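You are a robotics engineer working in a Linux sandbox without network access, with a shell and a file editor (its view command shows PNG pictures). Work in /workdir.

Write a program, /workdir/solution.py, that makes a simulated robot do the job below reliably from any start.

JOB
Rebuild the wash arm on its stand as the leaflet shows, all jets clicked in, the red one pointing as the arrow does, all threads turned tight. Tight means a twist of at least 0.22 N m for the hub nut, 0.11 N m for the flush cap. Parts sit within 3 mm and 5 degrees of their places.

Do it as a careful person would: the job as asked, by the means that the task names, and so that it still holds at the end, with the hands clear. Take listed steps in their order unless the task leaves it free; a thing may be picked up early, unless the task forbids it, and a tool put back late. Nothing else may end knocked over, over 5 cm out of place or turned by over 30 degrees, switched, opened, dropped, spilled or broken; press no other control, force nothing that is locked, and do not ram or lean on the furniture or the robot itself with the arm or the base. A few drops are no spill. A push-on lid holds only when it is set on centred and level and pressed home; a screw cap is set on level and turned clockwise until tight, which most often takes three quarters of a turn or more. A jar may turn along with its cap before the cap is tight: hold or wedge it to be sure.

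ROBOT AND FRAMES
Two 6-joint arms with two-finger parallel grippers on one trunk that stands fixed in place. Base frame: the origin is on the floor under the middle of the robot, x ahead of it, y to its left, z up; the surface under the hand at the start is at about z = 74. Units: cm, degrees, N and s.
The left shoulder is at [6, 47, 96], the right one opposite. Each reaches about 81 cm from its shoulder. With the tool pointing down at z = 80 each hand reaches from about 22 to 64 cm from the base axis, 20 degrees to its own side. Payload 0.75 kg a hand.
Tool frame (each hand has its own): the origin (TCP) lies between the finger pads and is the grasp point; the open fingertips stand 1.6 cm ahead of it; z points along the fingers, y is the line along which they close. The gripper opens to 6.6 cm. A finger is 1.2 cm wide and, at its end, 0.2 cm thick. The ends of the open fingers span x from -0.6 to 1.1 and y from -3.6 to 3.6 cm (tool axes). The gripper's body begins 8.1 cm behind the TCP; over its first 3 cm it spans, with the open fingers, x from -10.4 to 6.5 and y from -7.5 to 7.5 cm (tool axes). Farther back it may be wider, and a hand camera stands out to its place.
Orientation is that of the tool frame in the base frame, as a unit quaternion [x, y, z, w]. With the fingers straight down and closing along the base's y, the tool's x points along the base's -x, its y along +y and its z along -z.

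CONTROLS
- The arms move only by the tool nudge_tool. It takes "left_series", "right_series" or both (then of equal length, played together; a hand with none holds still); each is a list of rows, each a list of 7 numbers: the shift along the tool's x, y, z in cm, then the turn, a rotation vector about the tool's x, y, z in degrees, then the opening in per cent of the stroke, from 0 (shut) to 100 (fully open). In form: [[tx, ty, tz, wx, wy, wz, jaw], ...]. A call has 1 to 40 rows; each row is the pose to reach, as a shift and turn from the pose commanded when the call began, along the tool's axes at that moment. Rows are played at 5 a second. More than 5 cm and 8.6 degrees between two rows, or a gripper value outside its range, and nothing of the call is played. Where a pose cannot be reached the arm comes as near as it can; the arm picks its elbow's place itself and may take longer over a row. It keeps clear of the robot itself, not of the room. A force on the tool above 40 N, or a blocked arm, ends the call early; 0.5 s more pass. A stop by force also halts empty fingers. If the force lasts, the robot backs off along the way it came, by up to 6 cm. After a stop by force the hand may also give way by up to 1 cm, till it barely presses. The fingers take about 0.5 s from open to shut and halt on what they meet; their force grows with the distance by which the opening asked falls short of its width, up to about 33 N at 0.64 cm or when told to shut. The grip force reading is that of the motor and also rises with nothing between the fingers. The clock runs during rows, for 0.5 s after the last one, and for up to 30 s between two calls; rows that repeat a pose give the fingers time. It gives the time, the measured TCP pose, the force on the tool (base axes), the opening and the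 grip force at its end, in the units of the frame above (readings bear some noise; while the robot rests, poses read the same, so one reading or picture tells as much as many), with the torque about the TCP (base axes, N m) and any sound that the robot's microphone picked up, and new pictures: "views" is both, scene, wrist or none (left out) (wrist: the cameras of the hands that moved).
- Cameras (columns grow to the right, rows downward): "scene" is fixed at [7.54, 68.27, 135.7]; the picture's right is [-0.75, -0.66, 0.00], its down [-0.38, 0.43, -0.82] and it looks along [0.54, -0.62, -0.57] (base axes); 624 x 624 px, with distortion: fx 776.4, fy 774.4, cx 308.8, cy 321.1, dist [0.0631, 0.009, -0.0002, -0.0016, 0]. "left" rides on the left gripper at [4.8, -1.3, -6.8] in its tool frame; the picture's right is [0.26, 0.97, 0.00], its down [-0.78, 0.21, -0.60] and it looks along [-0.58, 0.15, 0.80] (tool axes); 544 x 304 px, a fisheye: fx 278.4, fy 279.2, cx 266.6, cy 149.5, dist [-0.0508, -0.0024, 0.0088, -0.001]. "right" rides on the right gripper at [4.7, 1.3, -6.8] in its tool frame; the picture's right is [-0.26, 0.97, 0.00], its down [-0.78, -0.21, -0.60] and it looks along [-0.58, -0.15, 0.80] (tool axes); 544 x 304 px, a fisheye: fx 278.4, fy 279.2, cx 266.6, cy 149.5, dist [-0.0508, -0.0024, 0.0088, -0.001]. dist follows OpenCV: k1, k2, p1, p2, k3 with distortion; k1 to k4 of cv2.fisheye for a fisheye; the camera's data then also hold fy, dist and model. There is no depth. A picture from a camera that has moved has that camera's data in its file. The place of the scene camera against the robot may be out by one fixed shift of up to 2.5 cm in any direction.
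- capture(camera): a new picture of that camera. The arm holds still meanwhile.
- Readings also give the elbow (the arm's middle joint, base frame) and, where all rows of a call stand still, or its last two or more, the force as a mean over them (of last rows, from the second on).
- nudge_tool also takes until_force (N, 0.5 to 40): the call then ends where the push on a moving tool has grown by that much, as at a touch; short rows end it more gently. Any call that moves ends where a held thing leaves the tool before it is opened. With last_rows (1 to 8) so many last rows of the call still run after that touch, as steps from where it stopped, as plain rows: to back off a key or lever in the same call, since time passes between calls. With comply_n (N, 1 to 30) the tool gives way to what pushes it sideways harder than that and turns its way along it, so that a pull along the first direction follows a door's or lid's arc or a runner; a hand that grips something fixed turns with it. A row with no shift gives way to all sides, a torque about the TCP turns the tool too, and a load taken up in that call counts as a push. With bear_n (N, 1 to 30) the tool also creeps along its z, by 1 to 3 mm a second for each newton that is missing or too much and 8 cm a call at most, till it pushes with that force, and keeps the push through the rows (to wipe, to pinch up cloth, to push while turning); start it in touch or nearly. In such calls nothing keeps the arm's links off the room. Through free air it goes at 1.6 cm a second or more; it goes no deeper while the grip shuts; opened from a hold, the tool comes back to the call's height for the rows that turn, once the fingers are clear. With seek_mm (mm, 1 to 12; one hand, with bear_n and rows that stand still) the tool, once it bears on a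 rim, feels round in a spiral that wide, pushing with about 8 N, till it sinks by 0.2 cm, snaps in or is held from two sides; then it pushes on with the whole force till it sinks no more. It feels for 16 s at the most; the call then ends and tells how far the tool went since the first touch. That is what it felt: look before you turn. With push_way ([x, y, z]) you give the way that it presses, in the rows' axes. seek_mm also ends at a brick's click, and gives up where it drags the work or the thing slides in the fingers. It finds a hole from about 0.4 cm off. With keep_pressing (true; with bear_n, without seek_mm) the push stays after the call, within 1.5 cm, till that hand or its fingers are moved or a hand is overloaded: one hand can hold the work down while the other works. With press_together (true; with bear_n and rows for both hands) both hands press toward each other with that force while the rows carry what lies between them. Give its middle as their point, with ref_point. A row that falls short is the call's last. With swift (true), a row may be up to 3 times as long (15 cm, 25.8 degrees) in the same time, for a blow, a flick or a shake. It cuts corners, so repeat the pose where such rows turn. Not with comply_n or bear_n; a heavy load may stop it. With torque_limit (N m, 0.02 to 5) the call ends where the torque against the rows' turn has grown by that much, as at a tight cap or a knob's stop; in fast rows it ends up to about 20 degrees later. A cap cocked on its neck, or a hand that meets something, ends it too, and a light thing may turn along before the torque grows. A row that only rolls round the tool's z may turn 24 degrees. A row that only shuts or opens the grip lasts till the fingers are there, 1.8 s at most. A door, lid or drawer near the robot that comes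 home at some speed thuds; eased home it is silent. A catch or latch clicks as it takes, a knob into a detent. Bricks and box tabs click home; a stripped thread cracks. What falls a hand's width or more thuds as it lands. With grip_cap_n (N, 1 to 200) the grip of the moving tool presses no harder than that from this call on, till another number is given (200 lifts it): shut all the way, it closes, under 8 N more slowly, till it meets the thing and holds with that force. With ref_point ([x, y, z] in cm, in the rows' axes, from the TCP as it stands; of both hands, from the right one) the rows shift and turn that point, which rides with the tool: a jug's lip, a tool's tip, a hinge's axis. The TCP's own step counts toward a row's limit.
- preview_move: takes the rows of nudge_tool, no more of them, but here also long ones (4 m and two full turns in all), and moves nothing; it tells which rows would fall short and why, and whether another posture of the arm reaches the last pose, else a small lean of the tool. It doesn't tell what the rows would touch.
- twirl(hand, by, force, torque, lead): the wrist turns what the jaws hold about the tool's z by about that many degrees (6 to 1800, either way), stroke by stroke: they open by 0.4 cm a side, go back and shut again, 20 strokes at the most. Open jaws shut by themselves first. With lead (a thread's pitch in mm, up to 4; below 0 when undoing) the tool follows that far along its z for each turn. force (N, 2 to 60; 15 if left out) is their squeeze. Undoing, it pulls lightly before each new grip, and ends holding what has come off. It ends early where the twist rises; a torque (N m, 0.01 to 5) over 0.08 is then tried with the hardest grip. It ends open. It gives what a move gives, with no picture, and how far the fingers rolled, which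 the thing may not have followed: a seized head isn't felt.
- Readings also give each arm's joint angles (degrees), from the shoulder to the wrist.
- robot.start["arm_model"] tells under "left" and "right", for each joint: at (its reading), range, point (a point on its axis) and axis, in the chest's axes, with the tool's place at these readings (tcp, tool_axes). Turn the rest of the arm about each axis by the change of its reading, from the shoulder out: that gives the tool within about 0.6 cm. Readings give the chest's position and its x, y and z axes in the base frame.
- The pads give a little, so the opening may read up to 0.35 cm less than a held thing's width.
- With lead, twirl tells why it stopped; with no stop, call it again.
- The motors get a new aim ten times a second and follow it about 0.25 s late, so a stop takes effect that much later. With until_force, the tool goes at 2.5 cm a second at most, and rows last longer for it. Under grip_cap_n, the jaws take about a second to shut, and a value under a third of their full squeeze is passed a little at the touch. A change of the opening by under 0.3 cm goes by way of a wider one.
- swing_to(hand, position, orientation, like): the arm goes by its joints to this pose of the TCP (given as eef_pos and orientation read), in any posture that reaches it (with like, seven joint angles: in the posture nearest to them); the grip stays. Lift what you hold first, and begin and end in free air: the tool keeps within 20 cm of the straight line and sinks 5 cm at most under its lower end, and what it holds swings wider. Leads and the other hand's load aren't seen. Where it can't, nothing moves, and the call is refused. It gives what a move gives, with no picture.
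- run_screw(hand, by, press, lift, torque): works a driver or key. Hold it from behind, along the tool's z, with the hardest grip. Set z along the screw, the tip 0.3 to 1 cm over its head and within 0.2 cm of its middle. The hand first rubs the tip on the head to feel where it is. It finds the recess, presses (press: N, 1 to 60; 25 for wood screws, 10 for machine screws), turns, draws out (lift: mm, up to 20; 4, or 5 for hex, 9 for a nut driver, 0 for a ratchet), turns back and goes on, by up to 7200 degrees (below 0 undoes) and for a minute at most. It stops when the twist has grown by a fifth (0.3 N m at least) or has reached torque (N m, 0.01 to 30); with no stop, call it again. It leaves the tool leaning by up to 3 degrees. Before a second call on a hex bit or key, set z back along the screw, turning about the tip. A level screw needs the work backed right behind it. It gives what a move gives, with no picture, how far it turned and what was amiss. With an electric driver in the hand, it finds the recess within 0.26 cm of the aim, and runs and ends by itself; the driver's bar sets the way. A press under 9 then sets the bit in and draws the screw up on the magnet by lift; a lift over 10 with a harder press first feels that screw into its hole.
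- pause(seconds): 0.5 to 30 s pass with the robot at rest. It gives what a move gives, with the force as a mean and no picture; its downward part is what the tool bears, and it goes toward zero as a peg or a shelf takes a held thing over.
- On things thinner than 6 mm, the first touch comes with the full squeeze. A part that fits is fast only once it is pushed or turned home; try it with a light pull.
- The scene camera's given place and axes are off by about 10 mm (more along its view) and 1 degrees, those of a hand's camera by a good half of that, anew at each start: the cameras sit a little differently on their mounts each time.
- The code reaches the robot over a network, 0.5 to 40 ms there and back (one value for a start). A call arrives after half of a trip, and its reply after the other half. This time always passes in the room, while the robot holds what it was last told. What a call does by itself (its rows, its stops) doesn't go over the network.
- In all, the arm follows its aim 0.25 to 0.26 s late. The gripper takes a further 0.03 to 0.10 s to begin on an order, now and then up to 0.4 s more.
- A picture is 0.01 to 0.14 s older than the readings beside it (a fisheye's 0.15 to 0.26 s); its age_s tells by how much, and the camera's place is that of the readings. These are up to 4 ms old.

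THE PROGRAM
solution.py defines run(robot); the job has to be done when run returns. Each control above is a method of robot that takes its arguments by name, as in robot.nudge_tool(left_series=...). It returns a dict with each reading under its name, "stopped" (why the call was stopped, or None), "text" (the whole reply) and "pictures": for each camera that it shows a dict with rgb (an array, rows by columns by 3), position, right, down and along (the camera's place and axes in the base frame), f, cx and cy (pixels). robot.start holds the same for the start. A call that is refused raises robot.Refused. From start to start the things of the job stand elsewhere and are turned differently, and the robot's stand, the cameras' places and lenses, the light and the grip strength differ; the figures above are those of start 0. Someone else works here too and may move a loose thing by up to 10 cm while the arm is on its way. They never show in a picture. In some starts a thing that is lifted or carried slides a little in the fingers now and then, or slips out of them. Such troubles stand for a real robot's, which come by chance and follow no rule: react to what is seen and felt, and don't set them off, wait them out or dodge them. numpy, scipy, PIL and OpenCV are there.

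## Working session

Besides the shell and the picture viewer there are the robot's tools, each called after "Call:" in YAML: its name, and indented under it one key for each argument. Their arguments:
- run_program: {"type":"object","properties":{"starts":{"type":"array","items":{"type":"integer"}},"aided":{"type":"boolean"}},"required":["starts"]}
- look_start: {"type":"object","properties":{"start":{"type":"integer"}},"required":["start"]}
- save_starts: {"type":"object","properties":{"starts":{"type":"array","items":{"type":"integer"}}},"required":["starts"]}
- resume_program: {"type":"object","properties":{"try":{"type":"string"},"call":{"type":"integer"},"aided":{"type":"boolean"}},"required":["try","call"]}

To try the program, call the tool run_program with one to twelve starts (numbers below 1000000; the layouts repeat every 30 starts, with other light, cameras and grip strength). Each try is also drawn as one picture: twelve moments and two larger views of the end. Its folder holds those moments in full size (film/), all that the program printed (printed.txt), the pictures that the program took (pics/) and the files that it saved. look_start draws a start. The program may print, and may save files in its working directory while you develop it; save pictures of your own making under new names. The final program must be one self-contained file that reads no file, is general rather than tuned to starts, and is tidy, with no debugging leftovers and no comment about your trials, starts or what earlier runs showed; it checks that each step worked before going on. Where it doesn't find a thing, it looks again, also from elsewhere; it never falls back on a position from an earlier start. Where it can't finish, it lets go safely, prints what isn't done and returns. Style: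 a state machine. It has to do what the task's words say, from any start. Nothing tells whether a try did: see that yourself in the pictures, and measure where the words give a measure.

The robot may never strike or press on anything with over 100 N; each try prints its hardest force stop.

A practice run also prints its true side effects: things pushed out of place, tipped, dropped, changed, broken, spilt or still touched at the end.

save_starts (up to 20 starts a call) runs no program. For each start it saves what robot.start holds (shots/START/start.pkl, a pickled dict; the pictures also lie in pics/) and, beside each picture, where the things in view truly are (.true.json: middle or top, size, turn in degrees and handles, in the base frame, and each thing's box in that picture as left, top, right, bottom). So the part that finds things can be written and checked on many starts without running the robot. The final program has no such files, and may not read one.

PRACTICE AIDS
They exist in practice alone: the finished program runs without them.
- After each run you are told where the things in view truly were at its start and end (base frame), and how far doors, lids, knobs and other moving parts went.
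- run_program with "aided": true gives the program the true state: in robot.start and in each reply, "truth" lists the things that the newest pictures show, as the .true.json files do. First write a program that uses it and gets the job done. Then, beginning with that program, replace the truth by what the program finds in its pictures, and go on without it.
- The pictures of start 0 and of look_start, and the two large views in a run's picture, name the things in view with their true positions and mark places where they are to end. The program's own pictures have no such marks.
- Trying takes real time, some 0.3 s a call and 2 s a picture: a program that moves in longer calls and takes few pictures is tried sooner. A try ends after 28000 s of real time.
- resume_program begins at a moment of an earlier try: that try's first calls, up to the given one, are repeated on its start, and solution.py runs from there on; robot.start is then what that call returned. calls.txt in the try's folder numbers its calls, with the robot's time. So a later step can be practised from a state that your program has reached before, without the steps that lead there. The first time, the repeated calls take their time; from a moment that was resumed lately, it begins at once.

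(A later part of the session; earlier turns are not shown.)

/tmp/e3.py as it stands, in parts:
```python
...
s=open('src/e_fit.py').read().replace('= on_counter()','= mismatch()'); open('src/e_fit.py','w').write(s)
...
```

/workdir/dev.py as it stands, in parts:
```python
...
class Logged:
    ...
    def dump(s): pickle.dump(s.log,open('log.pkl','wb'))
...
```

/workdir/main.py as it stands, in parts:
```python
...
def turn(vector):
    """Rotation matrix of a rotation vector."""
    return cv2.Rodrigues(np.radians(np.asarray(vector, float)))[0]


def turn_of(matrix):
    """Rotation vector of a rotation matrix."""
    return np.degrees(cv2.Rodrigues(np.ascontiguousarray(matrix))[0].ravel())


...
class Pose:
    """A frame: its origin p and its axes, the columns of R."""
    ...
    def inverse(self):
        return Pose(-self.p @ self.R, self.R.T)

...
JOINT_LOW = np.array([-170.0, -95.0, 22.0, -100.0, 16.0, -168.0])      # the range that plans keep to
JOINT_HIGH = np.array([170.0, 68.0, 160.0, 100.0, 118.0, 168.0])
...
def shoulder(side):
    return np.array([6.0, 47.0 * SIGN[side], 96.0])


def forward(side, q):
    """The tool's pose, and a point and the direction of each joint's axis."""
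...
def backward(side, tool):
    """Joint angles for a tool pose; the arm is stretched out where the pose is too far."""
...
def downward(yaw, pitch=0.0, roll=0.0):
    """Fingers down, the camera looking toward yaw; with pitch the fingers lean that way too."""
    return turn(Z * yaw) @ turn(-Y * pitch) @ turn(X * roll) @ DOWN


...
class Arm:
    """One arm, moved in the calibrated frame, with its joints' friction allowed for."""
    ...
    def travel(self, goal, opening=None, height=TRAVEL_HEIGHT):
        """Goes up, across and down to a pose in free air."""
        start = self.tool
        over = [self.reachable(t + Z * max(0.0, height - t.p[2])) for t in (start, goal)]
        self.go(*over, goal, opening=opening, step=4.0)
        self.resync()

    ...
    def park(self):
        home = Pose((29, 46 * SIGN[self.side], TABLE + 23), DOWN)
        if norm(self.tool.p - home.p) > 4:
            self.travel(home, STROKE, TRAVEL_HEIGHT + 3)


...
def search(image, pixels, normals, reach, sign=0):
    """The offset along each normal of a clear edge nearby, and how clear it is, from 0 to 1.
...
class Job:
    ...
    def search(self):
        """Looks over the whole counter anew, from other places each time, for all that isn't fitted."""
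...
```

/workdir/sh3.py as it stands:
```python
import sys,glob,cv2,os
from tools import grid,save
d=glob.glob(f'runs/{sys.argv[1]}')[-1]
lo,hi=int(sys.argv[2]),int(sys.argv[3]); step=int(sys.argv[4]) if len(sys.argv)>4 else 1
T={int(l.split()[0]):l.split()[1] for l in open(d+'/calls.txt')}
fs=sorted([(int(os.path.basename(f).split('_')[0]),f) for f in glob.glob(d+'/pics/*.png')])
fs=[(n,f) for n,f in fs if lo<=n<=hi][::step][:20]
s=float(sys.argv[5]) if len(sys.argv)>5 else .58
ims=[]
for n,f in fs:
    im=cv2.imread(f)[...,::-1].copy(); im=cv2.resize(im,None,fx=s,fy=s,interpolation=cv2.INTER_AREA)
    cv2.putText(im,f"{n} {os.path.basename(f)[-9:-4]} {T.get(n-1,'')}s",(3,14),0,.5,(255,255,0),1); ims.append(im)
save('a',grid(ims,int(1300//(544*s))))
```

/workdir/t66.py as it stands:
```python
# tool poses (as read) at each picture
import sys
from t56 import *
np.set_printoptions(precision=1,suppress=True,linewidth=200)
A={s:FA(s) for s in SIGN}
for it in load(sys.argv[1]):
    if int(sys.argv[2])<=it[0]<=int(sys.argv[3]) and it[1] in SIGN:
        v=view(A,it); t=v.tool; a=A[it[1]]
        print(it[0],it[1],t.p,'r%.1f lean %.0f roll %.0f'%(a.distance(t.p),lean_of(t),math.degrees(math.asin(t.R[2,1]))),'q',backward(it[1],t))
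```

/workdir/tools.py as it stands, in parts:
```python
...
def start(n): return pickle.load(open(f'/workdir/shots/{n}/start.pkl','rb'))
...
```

```bash
cd /workdir; cat src/c_arm.py; sed -n 1,30p src/a_base.py
```

```text
# ---------------------------------------------------------------- arm control

TRAVEL_HEIGHT = TABLE + 15.0
OUT_OF_REACH = "out of reach"


def downward(yaw, pitch=0.0, roll=0.0):
    """Fingers down, the camera looking toward yaw; with pitch the fingers lean that way too."""
    return turn(Z * yaw) @ turn(-Y * pitch) @ turn(X * roll) @ DOWN


def way_out(tool):
    """The direction nearest to straight up that doesn't move the fingers sideways."""
    up = Z - tool.R[:, 1] * tool.R[2, 1]
    return up / norm(up)


class Arm:
    """One arm, moved in the calibrated frame, with its joints' friction allowed for."""

    def __init__(self, robot, side):
        self.robot, self.side = robot, side
        self.forget()
        self.offset = REST_OFFSET.copy()
        self.snapped, self.clicks, self.greys = False, 0, np.ones((1, 3))
        self.read(robot.start)
        self.command = self.q.copy()
        self.opening = self.width

    def forget(self):
        """Drops the calibration."""
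        self.errors = np.zeros(len(ERROR_SPREAD))
        self.expected, self.sureness = self.errors.copy(), np.diag(ERROR_SPREAD ** -2.0)

    def read(self, reply):
        def value(name):
            return reply[f"{self.side}_{name}"]
        self.q = backward(self.side, Pose(value("eef_pos"), Rotation.from_quat(value("orientation")).as_matrix()))
        self.width = value("gripper_width")
        self.twist = value("wrist_torque")[2]
        self.listen(reply)

    def listen(self, reply):
        """Counts the jets that snap in, less those that pop out."""
        heard = "".join(line for line in reply["text"].splitlines() if line.startswith("heard"))
        self.clicks += heard.count("snap") - heard.count("pop")
        if "snap" in heard or "pop" in heard:
            self.snapped = heard.rfind("snap") > heard.rfind("pop")

    @property
    def tool(self):
        return true_tool(self.side, self.errors, self.q)

    def distance(self, point):
        return norm((point - shoulder(self.side))[:2])

    def bearing(self, point):
        return heading(point - shoulder(self.side))

    def inward(self, point):
        return -turn(Z * self.bearing(point))[:, 0]

    def joints(self, tool):
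        """The readings at which the tool really has this pose."""
        return self.corrected(backward(self.side, tool))

    def corrected(self, ideal):
        q = ideal - self.errors[ZERO]
        for _ in range(2):
            q = q + wrap(ideal - backward(self.side, true_tool(self.side, self.errors, q)))
        return q

    def leeway(self, tool):
        """How far the joints are from their limits at this pose; below 0 it is out of reach."""
        def margin(q):
            return float(np.minimum(q - JOINT_LOW, JOINT_HIGH - q).min())
        ideal = backward(self.side, tool)
        rough = margin(ideal - self.errors[ZERO])
        return rough if abs(rough) > 3.5 else margin(self.corrected(ideal))

    def rows(self, start, goal):
        """Commands from one to another, in steps that fit into a row."""
        a, b = forward(self.side, start)[0], forward(self.side, goal)[0]
        count = 1 + int(max(norm(a.p - b.p) / 4.7, norm(turn_of(a.R.T @ b.R)) / 8.3))
        between = np.linspace(start, goal, count + 1)
        return [goal] if count == 1 else [q for pair in zip(between, between[1:]) for q in self.rows(*pair)]

    def play(self, commands, opening=None, **options):
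        """Sends joint commands as rows. Gives the reason for a stop, if there was one."""
        if opening is not None:
            self.opening = opening
        jaw = min(100.0, 100.0 * self.opening / STROKE)
        path = [self.command]
        for q in commands:
            path += self.rows(path[-1], np.clip(q, COMMAND_LOW, COMMAND_HIGH))
        while len(path) > 1:
            origin = forward(self.side, path[0])[0].inverse()
            steps = [origin @ forward(self.side, q)[0] for q in path[1:41]]
            rows = [[round(float(v), 4) for v in (*s.p, *turn_of(s.R), jaw)] for s in steps]
            reply = self.robot.nudge_tool(**{f"{self.side}_series": rows}, **options)
            path = path[len(rows):]
            self.command = path[0]
            self.read(reply)
            if reply["stopped"] or OUT_OF_REACH in reply["text"]:
                self.command = self.q.copy()
                return reply["stopped"] or OUT_OF_REACH
        return None

    def run(self, commands, opening=None):
        stopped = self.play(commands, opening)
        if stopped:
            raise Trouble(f"the {self.side} arm was stopped: {stopped}")

    def resync(self):
        """In free air the command lies within the joints' friction of the readings."""
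        self.command = self.q + REST_OFFSET + np.clip(self.command - self.q - REST_OFFSET, -STICKING_BAND, STICKING_BAND)
        self.offset = (self.offset + REST_OFFSET) / 2

    def follow(self, path, opening=None, relax=True):
        """Goes through joint readings, leading each joint by its friction."""
        commands, last = [], self.q
        for q in path:
            commands.append(q + self.offset + SLIDING_BAND * np.clip((q - last) / 0.05, -1, 1))
            last = q
        self.run(commands + [commands[-1]] * 2 + [last + self.offset] * relax, opening)

    def line(self, start, goal, step):
        """Readings along a straight line of the TCP, the wrist's joints turning evenly."""
        a, b = backward(self.side, start), backward(self.side, goal)
        rows = 1 + int(max(norm(goal.p - start.p) / step, abs(b - a).max() / 6.5))
        return [self.joints(Pose(start.p + (goal.p - start.p) * t, forward(self.side, a + (b - a) * t)[0].R))
                for t in np.arange(1, rows + 1) / rows]

    def go(self, *goals, opening=None, step=3.0, relax=True):
        path, start = [], self.tool
        for goal in goals:
            path += self.line(start, goal, step)
            start = goal
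        self.follow(path, opening, relax)

    def reachable(self, tool):
        """The pose, drawn toward the shoulder as far as the arm's length demands."""
        while backward(self.side, tool)[2] < JOINT_LOW[2] + 3:
            tool = tool + self.inward(tool.p) * 0.3
        return tool

    def travel(self, goal, opening=None, height=TRAVEL_HEIGHT):
        """Goes up, across and down to a pose in free air."""
        start = self.tool
        over = [self.reachable(t + Z * max(0.0, height - t.p[2])) for t in (start, goal)]
        self.go(*over, goal, opening=opening, step=4.0)
        self.resync()

    def descent(self, goal):
        """The readings at a pose, and the way that each joint turns as the tool sinks there."""
        q = self.joints(goal)
        way = np.where(self.joints(goal + -0.5 * Z) - q < -0.02, -1.0, 1.0)
        return q, way, [q + self.offset + way * (SLIDING_BAND - RUN_UP * k) for k in (1, 1, 0.5, 0.2)]

    def land(self, goal, tolerance=0.08, tries=4):
        """Comes down exactly on a pose: each try has the same run-up and corrects the last one's error."""
        if self.leeway(goal) < -4:
            raise Trouble(f"the place is out of the {self.side} arm's reach")
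        for attempt in range(tries):
            q, way, run_up = self.descent(goal)
            self.run(run_up + [q + self.offset + way * SLIDING_BAND] * 2)
            self.offset = self.offset + np.clip(q - self.q, -1, 1) * (0.35 if attempt else 0.7)
            miss = goal.p - self.tool.p
            if norm(miss[:2]) < tolerance and abs(miss[2]) < 1.8 * tolerance:
                break

    def sink(self, goal):
        """Goes on down from where it has landed; where it meets something, it leans on it lightly.

        Joints with too little to turn would stick, so they stand still and the others make up for them.
        """
        change = self.joints(goal) - self.q
        still = abs(change) < LEAST_TURN
        tool, points, axes = forward(self.side, self.q + change)
        slopes = np.radians(np.cross(axes, tool.place(Z * (FINGERTIP + 0.5)) - points))
        moving = slopes * ~still[:, None]
        change = change * ~still + np.linalg.solve(moving @ moving.T + 0.005 * np.eye(6), moving @ (change * still @ slopes))
        lead = np.where(still, (self.command - self.q + self.offset) / 2, self.offset + np.sign(change) * SLIDING_BAND)
        shares = np.r_[np.linspace(0, 1, 3 + int(norm(goal.p - self.tool.p) / 1.0))[1:], 1]
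        self.run([self.q + lead + change * share for share in shares])

    def pushing(self, q, force):
        """The command under which the tool pushes with a force at these readings."""
        tool, points, axes = forward(self.side, q)
        bend = np.degrees(np.cross(axes, tool.p - points) @ force / 100 / STIFFNESS)
        return q + self.offset + bend + np.clip(bend / 0.1, -1, 1) * SLIDING_BAND

    def press(self, force, rows=3):
        self.run([self.pushing(self.q, -force * Z)] * rows)

    def relax(self):
        """Takes off any push."""
        self.play([self.q + self.offset] * 2)

    def withdraw(self, rise=4.0):
        """Draws the fingers up, away from what lies between them."""
        self.go(self.reachable(self.tool + way_out(self.tool) * rise), step=1.0)
        self.resync()

    def grip(self, opening):
        self.run([self.command] * 3, opening)

    def look(self):
        self.read(self.robot.pause(seconds=0.5))
        reply = self.robot.capture(camera=self.side)
        self.listen(reply)
        return View(self, reply["pictures"][self.side])

    def park(self):
        home = Pose((29, 46 * SIGN[self.side], TABLE + 23), DOWN)
        if norm(self.tool.p - home.p) > 4:
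            self.travel(home, STROKE, TRAVEL_HEIGHT + 3)
"""Rebuilds the wash arm on its stand, in the order of the leaflet.

The hand cameras survey the counter, and the same pictures calibrate both arms. Things are
located by fitting the outlines of their shapes to the edges in the pictures. A state machine
then brings the stand within reach and fits one part after the other. Units: cm, degrees, N, s.
"""
import itertools
import math
from collections import Counter, namedtuple

import cv2
import numpy as np
from scipy import ndimage
from scipy.linalg import block_diag
from scipy.spatial import cKDTree
from scipy.spatial.transform import Rotation

# ---------------------------------------------------------------- geometry

X, Y, Z = np.eye(3)
TABLE = 74.0
DOWN = np.diag([-1.0, 1.0, -1.0])


class Trouble(Exception):
    """A step has not worked; the state machine looks again and retries."""


def norm(v):
    return float(np.linalg.norm(v))
```

```bash
cd /workdir; export OMP_NUM_THREADS=1 OPENBLAS_NUM_THREADS=1; sed -n 70,190p runs/043_start352/calls.txt | tr '\n' ';' | cut -c1-3500; echo; python3 t66.py 043_start352 90 260 | head -40; python3 sh3.py '043*352' 100 200
```

```text
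70 103.7 s capture;71 110.8 s nudge_tool;72 111.8 s pause;73 111.9 s capture;74 115.8 s nudge_tool;75 116.8 s pause;76 116.8 s capture;77 150.1 s nudge_tool;78 151.9 s nudge_tool;79 159.5 s nudge_tool;80 160.5 s pause;81 160.5 s capture;82 163.1 s nudge_tool;83 164.1 s pause;84 164.1 s capture;85 166.0 s nudge_tool;86 167.0 s pause;87 167.1 s capture;88 168.8 s nudge_tool;89 169.8 s pause;90 169.8 s capture;91 173.4 s nudge_tool;92 174.4 s pause;93 174.4 s capture;94 177.5 s nudge_tool;95 178.5 s pause;96 178.6 s capture;97 181.5 s nudge_tool;98 182.5 s pause;99 182.5 s capture;100 184.7 s nudge_tool;101 185.7 s pause;102 185.7 s capture;103 187.4 s nudge_tool;104 188.4 s pause;105 188.4 s capture;106 192.2 s nudge_tool;107 193.2 s pause;108 193.2 s capture;109 200.3 s nudge_tool;110 201.4 s pause;111 201.4 s capture;112 205.3 s nudge_tool;113 206.3 s pause;114 206.3 s capture;115 209.7 s nudge_tool;116 211.4 s nudge_tool;117 218.9 s nudge_tool;118 220.0 s pause;119 220.0 s capture;120 222.5 s nudge_tool;121 223.5 s pause;122 223.5 s capture;123 225.5 s nudge_tool;124 226.5 s pause;125 226.5 s capture;126 228.2 s nudge_tool;127 229.2 s pause;128 229.2 s capture;129 232.8 s nudge_tool;130 233.8 s pause;131 233.8 s capture;132 237.3 s nudge_tool;133 238.3 s pause;134 238.4 s capture;135 241.3 s nudge_tool;136 242.3 s pause;137 242.3 s capture;138 244.5 s nudge_tool;139 245.5 s pause;140 245.5 s capture;141 247.2 s nudge_tool;142 248.2 s pause;143 248.2 s capture;144 252.0 s nudge_tool;145 253.0 s pause;146 253.0 s capture;147 260.1 s nudge_tool;148 261.2 s pause;149 261.2 s capture;150 265.1 s nudge_tool;151 266.1 s pause;152 266.1 s capture;153 304.4 s nudge_tool;154 305.4 s pause;155 305.4 s capture;156 306.9 s nudge_tool;157 308.6 s nudge_tool;158 310.3 s nudge_tool;159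 312.1 s nudge_tool;160 313.1 s pause;161 313.1 s capture;162 314.7 s nudge_tool;163 316.1 s nudge_tool;164 317.4 s nudge_tool;165 318.5 s nudge_tool;166 319.6 s nudge_tool;167 320.7 s nudge_tool;168 321.9 s nudge_tool;169 323.0 s nudge_tool;170 324.1 s nudge_tool;171 325.2 s nudge_tool;172 326.4 s nudge_tool;173 327.5 s nudge_tool;174 328.6 s nudge_tool;175 329.7 s nudge_tool;176 330.9 s nudge_tool;177 332.0 s nudge_tool;178 332.7 s nudge_tool;179 333.4 s nudge_tool;180 334.1 s nudge_tool;181 334.9 s nudge_tool;182 335.6 s nudge_tool;183 336.3 s nudge_tool;184 337.0 s nudge_tool;185 337.8 s nudge_tool;186 338.5 s nudge_tool;187 339.8 s nudge_tool;188 340.6 s nudge_tool;189 341.3 s nudge_tool;190 342.4 s nudge_tool;

93 right [ 42.2 -18.1  86.3] r46.3 lean 18 roll 14 q [ 31.4  25.7  94.5  20.5  56.5 -30.7]
100 left [42.8  9.8 97.1] r52.3 lean 11 roll -4 q [-49.2  38.8  49.3  10.4  95.4  96.2]
103 left [49.9 21.9 92. ] r50.6 lean 15 roll 0 q [-34.6  39.1  59.   12.2  90.3  54.8]
106 left [56.2 29.  94. ] r53.3 lean 11 roll -5 q [-21.   51.   32.5   3.3 106.7  44.3]
110 left [53.8 22.7 93.1] r53.7 lean 5 roll 0 q [-27.9  43.4  47.9   2.6  92.4  32.4]
113 left [29.8  2.9 93.9] r50.1 lean 15 roll 0 q [-57.9  40.   53.8  -9.7  97.1 -43. ]
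117 left [30.  32.  94.4] r28.3 lean 10 roll -5 q [-27.   -5.  119.2  -7.4  73.1  -9.9]
120 left [55.9 37.  94. ] r50.9 lean 0 roll -0 q [-11.2  32.4  65.7  -0.4  81.7 -35.9]
123 left [57.  39.  94.8] r51.6 lean 10 roll -0 q [ -5.5  38.1  54.7  -8.9  91.9 -60.5]
127 left [53.  35.  94.2] r48.5 lean 15 roll -1 q [ -8.3  28.8  72.6 -15.1  81.4 -75.4]
130 left [45.9 32.  94.4] r42.6 lean 17 roll -5 q [ -19.7    6.2  106.6   -2.4   50.5 -154.2]
134 left [43.9 24.  87.9] r44.4 lean 19 roll 14 q [-39.3  25.9  91.1  19.8  68.1 -59.2]
137 left [42.1 17.9 86.4] r46.4 lean 18 roll -14 q [-31.5  25.5  94.9 -21.   55.8  31.4]
143 right [ 43.1 -10.   96.9] r52.4 lean 11 roll 5 q [ 48.9  39.5  48.2 -10.6  96.3 -96.3]
147 right [ 50.1 -22.1  91.8] r50.7 lean 15 roll 0 q [ 34.3  39.8  58.1 -12.3  91.  -54.8]
150 right [ 56.1 -29.2  93.9] r53.2 lean 11 roll 5 q [ 20.8  51.3  32.1  -3.5 107.4 -44. ]
153 right [ 54.1 -23.   92.8] r53.7 lean 5 roll 0 q [ 27.5  44.5  46.4  -2.8  93.6 -32.4]
156 right [30.  -3.1 93.9] r50.1 lean 15 roll -0 q [57.4 40.2 53.4  9.9 97.7 42.8]
160 right [ 30.2 -32.1  94.4] r28.4 lean 10 roll 5 q [ 26.9  -4.4 118.6   7.2  73.7  10.2]
163 right [ 56.  -37.   93.9] r51.0 lean 0 roll -0 q [11.3 33.2 64.3 -0.2 82.8 36.4]
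166 right [ 57.  -39.   94.9] r51.6 lean 10 roll -0 q [ 5.5 38.6 53.7  8.7 92.9 60.8]
169 right [ 53.  -35.2  94. ] r48.5 lean 15 roll -0 q [ 8.1 29.3 72.  14.7 82.  75.9]
173 right [ 45.9 -32.1  94.4] r42.6 lean 16 roll 5 q [ 19.7   6.7 105.8   2.1  51.5 154.6]
176 right [ 44.  -24.2  88. ] r44.4 lean 19 roll -15 q [ 39.2  25.9  90.8 -20.1  68.7  59.4]
180 right [ 42.1 -18.1  86.2] r46.3 lean 18 roll 14 q [ 31.4  25.8  94.6  20.6  56.6 -30.8]
184 right [54.2  0.1 84.3] r67.4 lean 42 roll 1 q [  51.1   54.2   54.3  -36.3   41.9 -123.9]
190 right [54.   0.1 80. ] r67.3 lean 42 roll 1 q [  51.3   57.9   55.8  -40.9   37.6 -118. ]
236 left [66.5 28.6 83.4] r63.2 lean 16 roll 3 q [-17.8  56.1  43.9   3.2  64.3 159. ]
240 left [66.4 28.8 78.8] r63.1 lean 16 roll 3 q [-17.7  59.3  46.5   3.1  58.7 158.9]
244 left [66.4 28.7 77.1] r63.1 lean 16 roll 3 q [-17.7  61.1  46.3   3.2  57.1 158.8]
248 left [66.4 28.7 80.4] r63.1 lean 16 roll 3 q [-17.7  58.1  45.8   3.   60.6 159.3]
251 left [33.3 15.  79.6] r42.1 lean 20 roll -2 q [-58.7  29.3 104.7  26.7  48.9  79.7]
260 left [33.9 14.7 83.5] r42.7 lean 4 roll 3 q [-47.6  26.4  97.6  -4.   58.6 -97.6]
```

View /workdir/v/a.png

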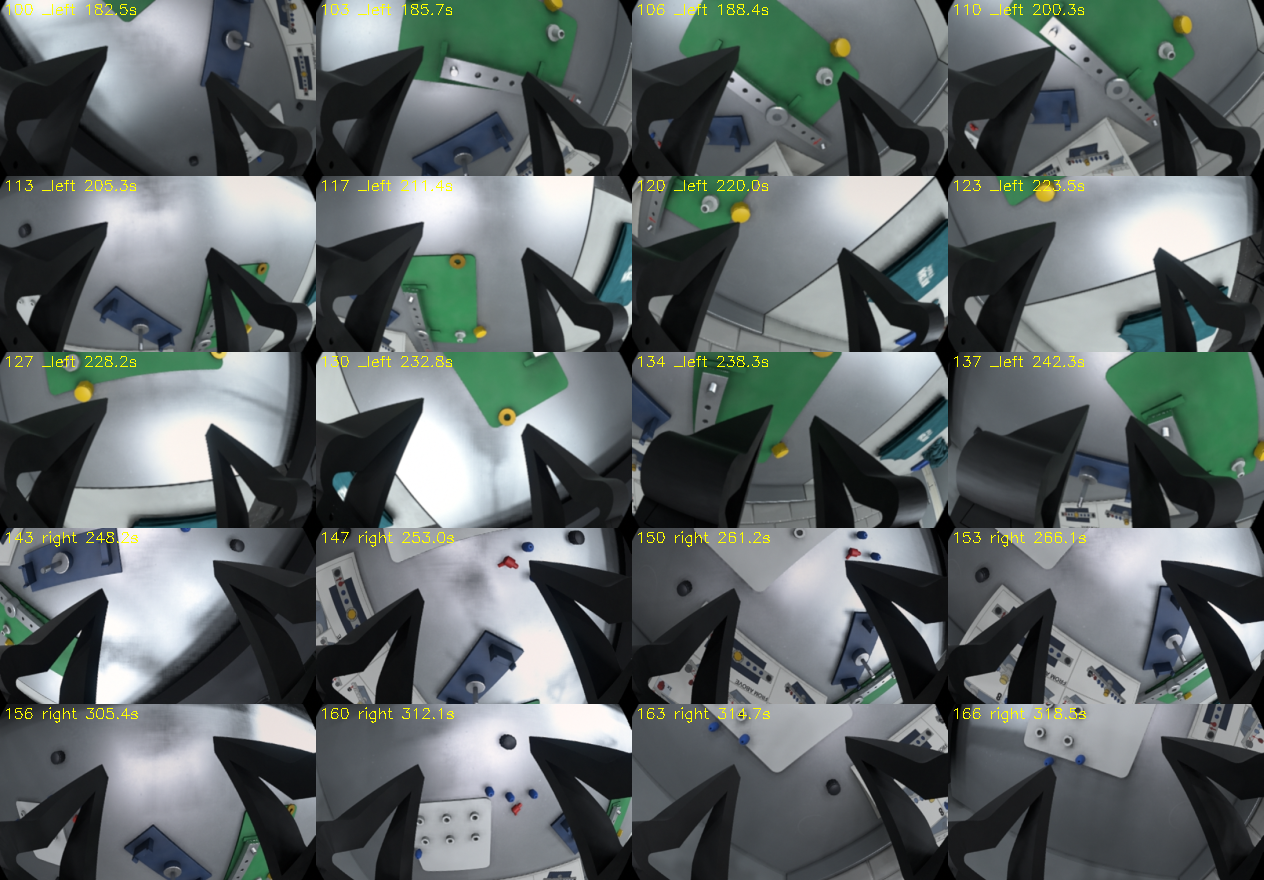

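```bash
cd /workdir; sed -n 99,176p solution.py; grep -n "def strain" -A42 solution.py
cp main.py probe.py; cat >> probe.py <<'E'


def run(robot):
    np.set_printoptions(precision=1, suppress=True, linewidth=200)
    print(robot.start["text"])
    arm = Arm(robot, "right")
    here = forward("right", arm.q)[0]
    print(arm.q, here.p)
    for r, pitch, yaw in ((45, 0, 0), (55, 0, 0), (55, 0, 90), (55, 0, -90), (50, 40, 0), (50, 40, 60), (50, 40, -60), (62, 20, 0)):
        poses = []
        for b in range(45, 90, 4):
            p = shoulder("right") * [1, 1, 0] + turn(Z * b)[:, 0] * r + Z * 77
            poses.append(Pose(p, downward(b + yaw, pitch)))
        rows = [[round(float(v), 3) for v in (*s.p, *turn_of(s.R), 50)] for s in (here.inverse() @ t for t in poses)]
        try:
            print("MAP", r, pitch, yaw, robot.preview_move(right_series=rows)["text"][:700])
        except robot.Refused as e:
            print("MAP", r, pitch, yaw, "refused", e)
E
cp probe.py solution.py
```

```text
# ---------------------------------------------------------------- arm model

SIGN = {"left": 1.0, "right": -1.0}
UPPER_ARM, FOREARM, HAND = np.array([5.955, 0.0, 30.0]), 30.0, 19.97
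JOINT_AXES = (Z, Y, Y, Z, Y, Z)
JOINT_LOW = np.array([-170.0, -95.0, 22.0, -100.0, 16.0, -168.0])      # the range that plans keep to
JOINT_HIGH = np.array([170.0, 68.0, 160.0, 100.0, 118.0, 168.0])
COMMAND_LOW = np.array([-174.0, -103.0, 17.0, -174.0, -104.0, -174.0])  # the range that commands keep to
COMMAND_HIGH = np.array([174.0, 69.7, 177.0, 174.0, 125.0, 174.0])
STIFFNESS = np.array([43.0, 265.0, 227.0, 10.0, 37.0, 10.0])    # N m per radian
REST_OFFSET = np.array([0.0, -0.9, 0.0, 0.0, -0.4, 0.0])        # command less reading, mid-friction
SLIDING_BAND = np.array([0.07, 0.9, 0.3, 0.05, 0.1, 0.1])
STICKING_BAND = np.array([0.3, 1.3, 1.0, 0.5, 0.7, 0.5])
RUN_UP = np.array([0.6, 2.6, 1.6, 1.0, 1.2, 1.0])
LEAST_TURN = np.array([0.22, 0.0, 1.0, 0.4, 0.0, 0.4])
STROKE = 6.6

# An arm's errors: joint zeros, joint flex, place of the shoulder, place of the camera.
ZERO, FLEX, BASE_TURN, BASE_SHIFT, EYE_SHIFT, EYE_TURN = (
    slice(0, 6), slice(6, 10), slice(10, 13), slice(13, 16), slice(16, 19), slice(19, 22))
ERROR_SPREAD = np.array([1, 0.6, 0.6, 3, 2, 3] + [0.05, 0.1, 0.4, 0.5] + [0.35] * 3 + [0.4] * 3
                        + [0.55] * 3 + [0.4] * 3)


def shoulder(side):
    return np.array([6.0, 47.0 * SIGN[side], 96.0])


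def forward(side, q):
    """The tool's pose, and a point and the direction of each joint's axis."""
    p, R, points, axes = shoulder(side), np.eye(3), [], []
    for angle, axis, link in zip(q, JOINT_AXES, (0 * Z, UPPER_ARM, FOREARM * Z, 0 * Z, 0 * Z, HAND * Z)):
        R = R @ turn(axis * angle)
        points.append(p)
        axes.append(R @ axis)
        p = p + R @ link
    return Pose(p, R), np.array(points), np.array(axes)


def backward(side, tool):
    """Joint angles for a tool pose; the arm is stretched out where the pose is too far."""
    wrist = tool.p - tool.R[:, 2] * HAND - shoulder(side)
    upper, offset = norm(UPPER_ARM), math.atan2(UPPER_ARM[0], UPPER_ARM[2])
    cosine = min(1.0, max(-1.0, (wrist @ wrist - upper ** 2 - FOREARM ** 2) / (2 * upper * FOREARM)))
    bend = math.acos(cosine)
    lean = (math.atan2(math.hypot(wrist[0], wrist[1]), wrist[2])
            - math.atan2(FOREARM * math.sin(bend), upper + FOREARM * cosine))
    M = (turn(Z * heading(wrist)) @ turn(Y * math.degrees(lean + bend))).T @ tool.R
    return np.degrees([math.atan2(wrist[1], wrist[0]), lean - offset, bend + offset,
                       math.atan2(M[1, 2], M[0, 2]), math.acos(min(1.0, M[2, 2])),
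                       math.atan2(M[2, 1], -M[2, 0])])


def weight_torques(side, q):
    """Torques of the links' weight on the shoulder, the elbow and the first two wrist joints."""
    tool, points, axes = forward(side, q)
    centres = np.array([points[1:3].mean(0), points[2:4].mean(0), points[4] + tool.R[:, 2] * 7])
    loads = np.array([[0.8, 0.7, 0.9], [0, 0.7, 0.9], [0, 0, 0.9], [0, 0, 0.9]]) * 0.098
    levers = loads @ centres - loads.sum(1)[:, None] * points[1:5]
    return levers[:, 0] * axes[1:5, 1] - levers[:, 1] * axes[1:5, 0]


def camera_mount(side, errors=None):
    """The hand camera in the tool's frame."""
    s = -SIGN[side]
    u, _, v = np.linalg.svd([[-0.2555 * s, -0.776, -0.5767], [0.9668, -0.205 * s, -0.1523 * s],
                             [0.0, -0.5965, 0.8026]])
    mount = Pose((4.79, 1.25 * s, -6.79), u @ v)
    if errors is None:
        return mount
    return Pose(mount.p + errors[EYE_SHIFT], turn(errors[EYE_TURN]) @ mount.R)


def true_tool(side, errors, q):
    """Where the tool really is at these joint readings."""
    q = q + errors[ZERO] + np.r_[0, errors[FLEX] * weight_torques(side, q), 0]
    return forward(side, q)[0].turned(turn(errors[BASE_TURN]), shoulder(side)) + errors[BASE_SHIFT]

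1421:def strain(arm, tool, rise):
1422-    """What speaks against working at this pose and up to rise above it; infinite where the arm can't."""
1423-    leeway = min(arm.leeway(tool), arm.leeway(tool + Z * rise) + 1.5)
1424-    corners, palm = tool.place(HAND_CORNERS), tool.place([-2, 0, -8])
1425-    from_trunk = min(corners[:, 0].min() - 10, tool.place(-HAND * Z)[0] - 17,
1426-                     math.hypot(max(0.0, palm[0] - 9), max(0.0, palm[2] - 81)) - 15.5)
1427-    if leeway < 1.5 or from_trunk < 0:
1428-        return math.inf if leeway < -2 or from_trunk < -0.5 else RISKY - 50 * (min(leeway - 1.5, 0) + min(from_trunk, 0))
1429-    stretch = norm(tool.place(-HAND * Z) + Z * rise - shoulder(arm.side))
1430-    toward_leaflet = (corners[:, 0] - LEAFLET - 0.5 * (corners[:, 2] - TABLE)).max()
1431-    return (0.7 * max(0.0, 10 - leeway) + 6 * max(0.0, 4 - leeway) + 2 * max(0.0, 4 - from_trunk)
1432-            + 10 * max(0.0, 2 - from_trunk) + 8 * max(0.0, stretch - 58.8)
1433-            + 3 * max(0.0, toward_leaflet) + 4 * max(0.0, WALL - corners[:, 1].min()))
1434-
1435-
1436-def overload(arm, tool):
1437-    """By how many N m the wash arm at this pose is more than the shoulder lifts with ease."""
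1438-    return max(0.0, weight_torques(arm.side, backward(arm.side, tool))[0] + 0.03 * arm.distance(tool.p) - 10.9)
1439-
1440-
1441-def crowding(gap):
1442-    if gap < LEAST_GAP:
1443-        return math.inf if gap < -0.2 else RISKY + 300 * (LEAST_GAP - gap)
1444-    return 25 * max(0.0, 0.4 - gap) + 2 * max(0.0, 1.5 - gap)
1445-
1446-
1447-def cloud_of(things):
1448-    return np.vstack([thing.cloud for thing in things] + [np.zeros((0, 3))])
1449-
1450-
1451-def grasps(arm, thing, others, leans, spins=range(0, 360, 10), most=RISKY):
1452-    """The ways in which an arm can grip a thing with the given leans, best first."""
1453-    grip, ideas = GRIPS[thing.kind], []
1454-    for lean in leans:
1455-        for spin in spins:
1456-            R = thing.pose.R @ turn(Z * spin) @ turn(Y * lean) @ DOWN
1457-            if -R[2, 2] > 0.6 and abs(R[2, 1]) < 0.55:
1458-                for rank, height in enumerate(grip.heights):
1459-                    tool = Pose(thing.pose.place(Z * height) - R @ [PAD_MIDDLE, 0, FINGERTIP - grip.beyond], R)
1460-                    cost = 0.25 * lean_of(tool) + 25 * abs(R[2, 1]) + 4 * rank + strain(arm, tool, 3.5)
1461-                    if cost == math.inf and (arm.leeway(tool) > 0 or arm.leeway(tool) < -4):
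1462-                        break
1463-                    if cost < most:
```

Call:
resume_program:
  try: "043_start352"
  call: 178

```text
start 352: the program ran to its end; ended at 333 s after 8 calls; force stops 0; side effects: wa stand is still touched; picture: runs/044_start352/film.png
truly, at the start (base frame, cm): service stand middle [55.3, -9.1, 78.7], turned 43.0 degrees; bearing bush middle [67.0, 27.8, 76.3], turned -146.0 degrees; wash arm middle [64.7, 16.8, 77.1], turned -3.0 degrees; thrust washer middle [41.8, 28.6, 75.2], turned -32.0 degrees; hub nut middle [65.3, 33.6, 75.6], turned -71.0 degrees; flush cap middle [71.6, -38.3, 75.1], turned -122.0 degrees; flush cap middle [30.9, -24.1, 75.1], turned 43.0 degrees; spray jet middle [53.7, -43.8, 76.2], turned -55.0 degrees; spray jet middle [48.2, -46.2, 75.4], turned -60.0 degrees; spray jet middle [41.3, -23.6, 75.4], turned -65.0 degrees; spray jet middle [39.8, -27.6, 75.4], turned -120.0 degrees; spray jet middle [41.1, -18.6, 75.4], turned 70.0 degrees; drive jet middle [44.8, -21.4, 74.7], turned 46.0 degrees; jet board middle [52.0, -36.0, 74.9], turned -90.0 degrees; arm board middle [57.5, 23.5, 74.7], turned -88.0 degrees
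truly, at the end (base frame, cm): service stand middle [39.3, 0.5, 78.7], turned 49.0 degrees; bearing bush middle [67.0, 27.8, 76.3], turned -146.0 degrees; wash arm middle [64.7, 16.8, 77.1], turned -3.0 degrees; thrust washer middle [41.8, 28.6, 75.2], turned -32.0 degrees; hub nut middle [65.3, 33.6, 75.6], turned -71.0 degrees; flush cap middle [71.6, -38.3, 75.1], turned -122.0 degrees; flush cap middle [30.9, -24.1, 75.1], turned 43.0 degrees; spray jet middle [53.7, -43.8, 76.2], turned -55.0 degrees; spray jet middle [48.2, -46.2, 75.4], turned -60.0 degrees; spray jet middle [41.3, -23.6, 75.4], turned -65.0 degrees; spray jet middle [39.8, -27.6, 75.4], turned -120.0 degrees; spray jet middle [41.1, -18.6, 75.4], turned 70.0 degrees; drive jet middle [44.8, -21.4, 74.7], turned 46.0 degrees; arm board middle [57.5, 23.5, 74.7], turned -88.0 degrees; jet board middle [52.0, -36.0, 74.9], turned -90.0 degrees; wash arm leaflet middle [80.2, -12.4, 87.3], turned -91.0 degrees
eft_wrist_torque: [0.04, 0.02, -0.01]
left_gripper_width: 6.59
left_gripper_force: 0.1
left_joint angles: [2.1, -22.7, 0.0, 129.8, 0.5, 71.8, 1.7]
left_elbow: [-0.13, 47.23, 126.11]
right_eef_pos: [36.86, 1.68, 77.93]
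right_orientation: [0.922, 0.144, 0.355, -0.061]
right_wrist_force: [14.1, 11.5, -12.4]
right_wrist_torque: [0.05, -0.01, 0.09]
right_gripper_width: 3.91
right_gripper_force: 26.3
right_joint angles: [67.8, 45.6, 0.0, 86.3, -63.1, 34.7, -80.3]
right_elbow: [15.43, -23.2, 112.91]
right hand out of reach, approached as far as the arm can: row 1 (row 1: the arm would meet the robot's body; short by 0.5 cm and 0.0 degrees)
right joints allow a turn about the tool's z of: [0.0, -90.0]
chest position: [0.0, -0.01, 96.01]
chest axes: [[1.0, 0.0, -0.0002], [0.0, 1.0, 0.0], [0.0002, 0.0, 1.0]]
[ 67.8  45.6  86.2 -63.   34.8 -80.3] [36.9  1.7 77.9]
MAP 45 0 0 right hand would fall short: row 1, 2, 3, 4, 5, 6, 7, 8, 9, 10, 11, 12 (row 1: the arm would meet the robot's body; short by 16.9 cm and 155.0 degrees; no clear posture reaches the last pose from here)
MAP 55 0 0 right hand would fall short: row 1, 7, 8, 9, 10, 11, 12 (row 1: the arm would meet the robot's body; short by 12.6 cm and 154.0 degrees; no clear posture reaches the last pose from here)
MAP 55 0 90 right hand would fall short: row 8, 9, 10, 11, 12 (row 8: the arm would meet the robot's body; short by 2.8 cm and 3.0 degrees; no clear posture reaches the last pose from here)
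MAP 55 0 -90 right hand would fall short: row 1, 2, 3, 4, 5, 6, 7, 8, 9, 10, 11, 12 (row 1: joint 6 at its end (1 is at the shoulder); short by 7.7 cm and 74.0 degrees; no clear posture reaches the last pose from here)
MAP 50 40 0 right hand would fall short: row 1, 2, 3, 4, 5, 6, 7, 8, 9, 10, 11, 12 (row 1: the arm would meet the robot's body; short by 14.1 cm and 159.0 degrees; no clear posture reaches the last pose from here)
MAP 50 40 60 right hand would fall short: row 8, 9, 10, 11, 12 (row 8: the arm would meet the robot's body; short by 3.3 cm and 4.0 degrees; no clear posture reaches the last pose from here)
MAP 50 40 -60 right hand would fall short: row 1, 2, 3, 4, 5, 6, 7, 8, 9, 10, 11, 12 (row 1: joint 6 at its end (1 is at the shoulder); short by 7.2 cm and 80.0 degrees; no clear posture reaches the last pose from here)
MAP 62 20 0 right hand would fall short: row 8, 9, 10, 11, 12 (row 8: the arm would meet the robot's body; short by 3.2 cm and 3.0 degrees; no clear posture reaches the last pose from here)
```

```bash
cd /workdir; cp old043.py solution.py
```

```text
(no output)
```

```bash
cd /workdir; cp main.py probe.py; cat >> probe.py <<'E'


def run(robot):
    import re, json
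    L, arm = Arm(robot, "left"), Arm(robot, "right")
    L.park()
    arm.travel(Pose((45, -25, 92), downward(25)))
    here = forward("right", arm.command)[0]
    rng, out = np.random.default_rng(1), []
    while len(out) < 260:
        r, z = rng.uniform(36, 68), rng.choice([rng.uniform(75, 84), rng.uniform(75, 96)])
        pitch, yaw = rng.choice([0, rng.uniform(-45, 45)]), rng.uniform(-160, 160)
        q = backward("right", Pose((6 + r, -47, z), downward(yaw, pitch)))
        if (q < JOINT_LOW + 2).any() or (q > JOINT_HIGH - 2).any():
            continue
        q[0] = 25
        path = list(np.linspace(arm.command, q, 6)[1:]) + [np.r_[b, q[1:]] for b in np.linspace(44, 95, 35)]
        rows = [[round(float(v), 3) for v in (*s.p, *turn_of(s.R), 50)] for s in (here.inverse() @ forward("right", p)[0] for p in path)]
        try:
            text = robot.preview_move(right_series=rows)["text"]
        except robot.Refused as e:
            continue
        m = re.search(r"\(row (\d+): ([^;]*); short by ([\d.]+) cm and ([\d.]+)", text)
        out.append((list(path[int(m[1]) - 1]), int(m[1]), m[2], float(m[3]), float(m[4])) if m else (list(path[-1]), 0, "free", 0, 0))
    json.dump(out, open("map.json", "w"))
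    print(Counter(o[2] for o in out))
E
cp probe.py solution.py
```

```text
(no output)
```

Call:
resume_program:
  try: "043_start352"
  call: 1

```text
start 352: the program ran to its end; ended at 13 s after 262 calls; force stops 0; side effects: none; picture: runs/045_start352/film.png
truly, at the start (base frame, cm): service stand middle [55.3, -9.1, 78.7], turned 43.0 degrees; bearing bush middle [67.0, 27.8, 76.3], turned -146.0 degrees; wash arm middle [64.7, 16.8, 77.1], turned -3.0 degrees; thrust washer middle [41.8, 28.6, 75.2], turned -32.0 degrees; hub nut middle [65.3, 33.6, 75.6], turned -71.0 degrees; flush cap middle [71.6, -38.3, 75.1], turned -122.0 degrees; flush cap middle [30.9, -24.1, 75.1], turned 43.0 degrees; spray jet middle [53.7, -43.8, 76.2], turned -55.0 degrees; spray jet middle [48.2, -46.2, 75.4], turned -60.0 degrees; spray jet middle [41.3, -23.6, 75.4], turned -65.0 degrees; spray jet middle [39.8, -27.6, 75.4], turned -120.0 degrees; spray jet middle [41.1, -18.6, 75.4], turned 70.0 degrees; drive jet middle [44.8, -21.4, 74.7], turned 46.0 degrees; jet board middle [52.0, -36.0, 74.9], turned -90.0 degrees; arm board middle [57.5, 23.5, 74.7], turned -88.0 degrees
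truly, at the end (base frame, cm): service stand middle [55.3, -9.1, 78.7], turned 43.0 degrees; bearing bush middle [67.0, 27.8, 76.3], turned -146.0 degrees; wash arm middle [64.7, 16.8, 77.1], turned -3.0 degrees; thrust washer middle [41.8, 28.6, 75.2], turned -32.0 degrees; hub nut middle [65.3, 33.6, 75.6], turned -71.0 degrees; flush cap middle [71.6, -38.3, 75.1], turned -122.0 degrees; flush cap middle [30.9, -24.1, 75.1], turned 43.0 degrees; spray jet middle [53.7, -43.8, 76.2], turned -55.0 degrees; spray jet middle [48.2, -46.2, 75.4], turned -60.0 degrees; spray jet middle [41.3, -23.6, 75.4], turned -65.0 degrees; spray jet middle [39.8, -27.6, 75.4], turned -120.0 degrees; spray jet middle [41.1, -18.6, 75.4], turned 70.0 degrees; drive jet middle [44.8, -21.4, 74.7], turned 46.0 degrees; jet board middle [52.0, -36.0, 74.9], turned -90.0 degrees; wash arm leaflet middle [80.2, -12.4, 87.3], turned -91.0 degrees; arm board middle [57.5, 23.5, 74.7], turned -88.0 degrees
Counter({"the arm would meet the robot's body": 177, 'free': 54, 'joint 6 at its end (1 is at the shoulder)': 27, 'the arm is stretched': 2})
```

```bash
cd /workdir; cp old043.py solution.py; ls runs/045*; grep -n "HAND_CORNERS\|HAND_BOXES" main.py | head; sed -n 1382,1386p main.py
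```

```text
calls.txt
film
film.png
map.json
printed.txt
solution.py
1383:HAND_BOXES = np.array([[(-10.4, -7.5, -20.0), (6.5, 7.5, -8.1)], [(2.5, -3.8, -9.0), (6.4, 3.8, -5.5)],
1385:HAND_CORNERS = np.array([(box[i, 0], box[j, 1], box[k, 2]) for box in HAND_BOXES for i, j, k in np.ndindex(2, 2, 2)])
1398:    return min(tool.place(tips)[:, 2].min() - TABLE + 0.33, tool.place(HAND_CORNERS)[:, 2].min() - TABLE - 0.3)
1409:        body = min(np.maximum(low - points, points - high).max(1).min() for low, high in HAND_BOXES)
1424:    corners, palm = tool.place(HAND_CORNERS), tool.place([-2, 0, -8])
# The gripper's body and the camera's housing, as boxes in the tool's frame.
HAND_BOXES = np.array([[(-10.4, -7.5, -20.0), (6.5, 7.5, -8.1)], [(2.5, -3.8, -9.0), (6.4, 3.8, -5.5)],
                       [(2.5, -3.8, -9.0), (7.8, 3.8, -7.2)]])
HAND_CORNERS = np.array([(box[i, 0], box[j, 1], box[k, 2]) for box in HAND_BOXES for i, j, k in np.ndindex(2, 2, 2)])
```

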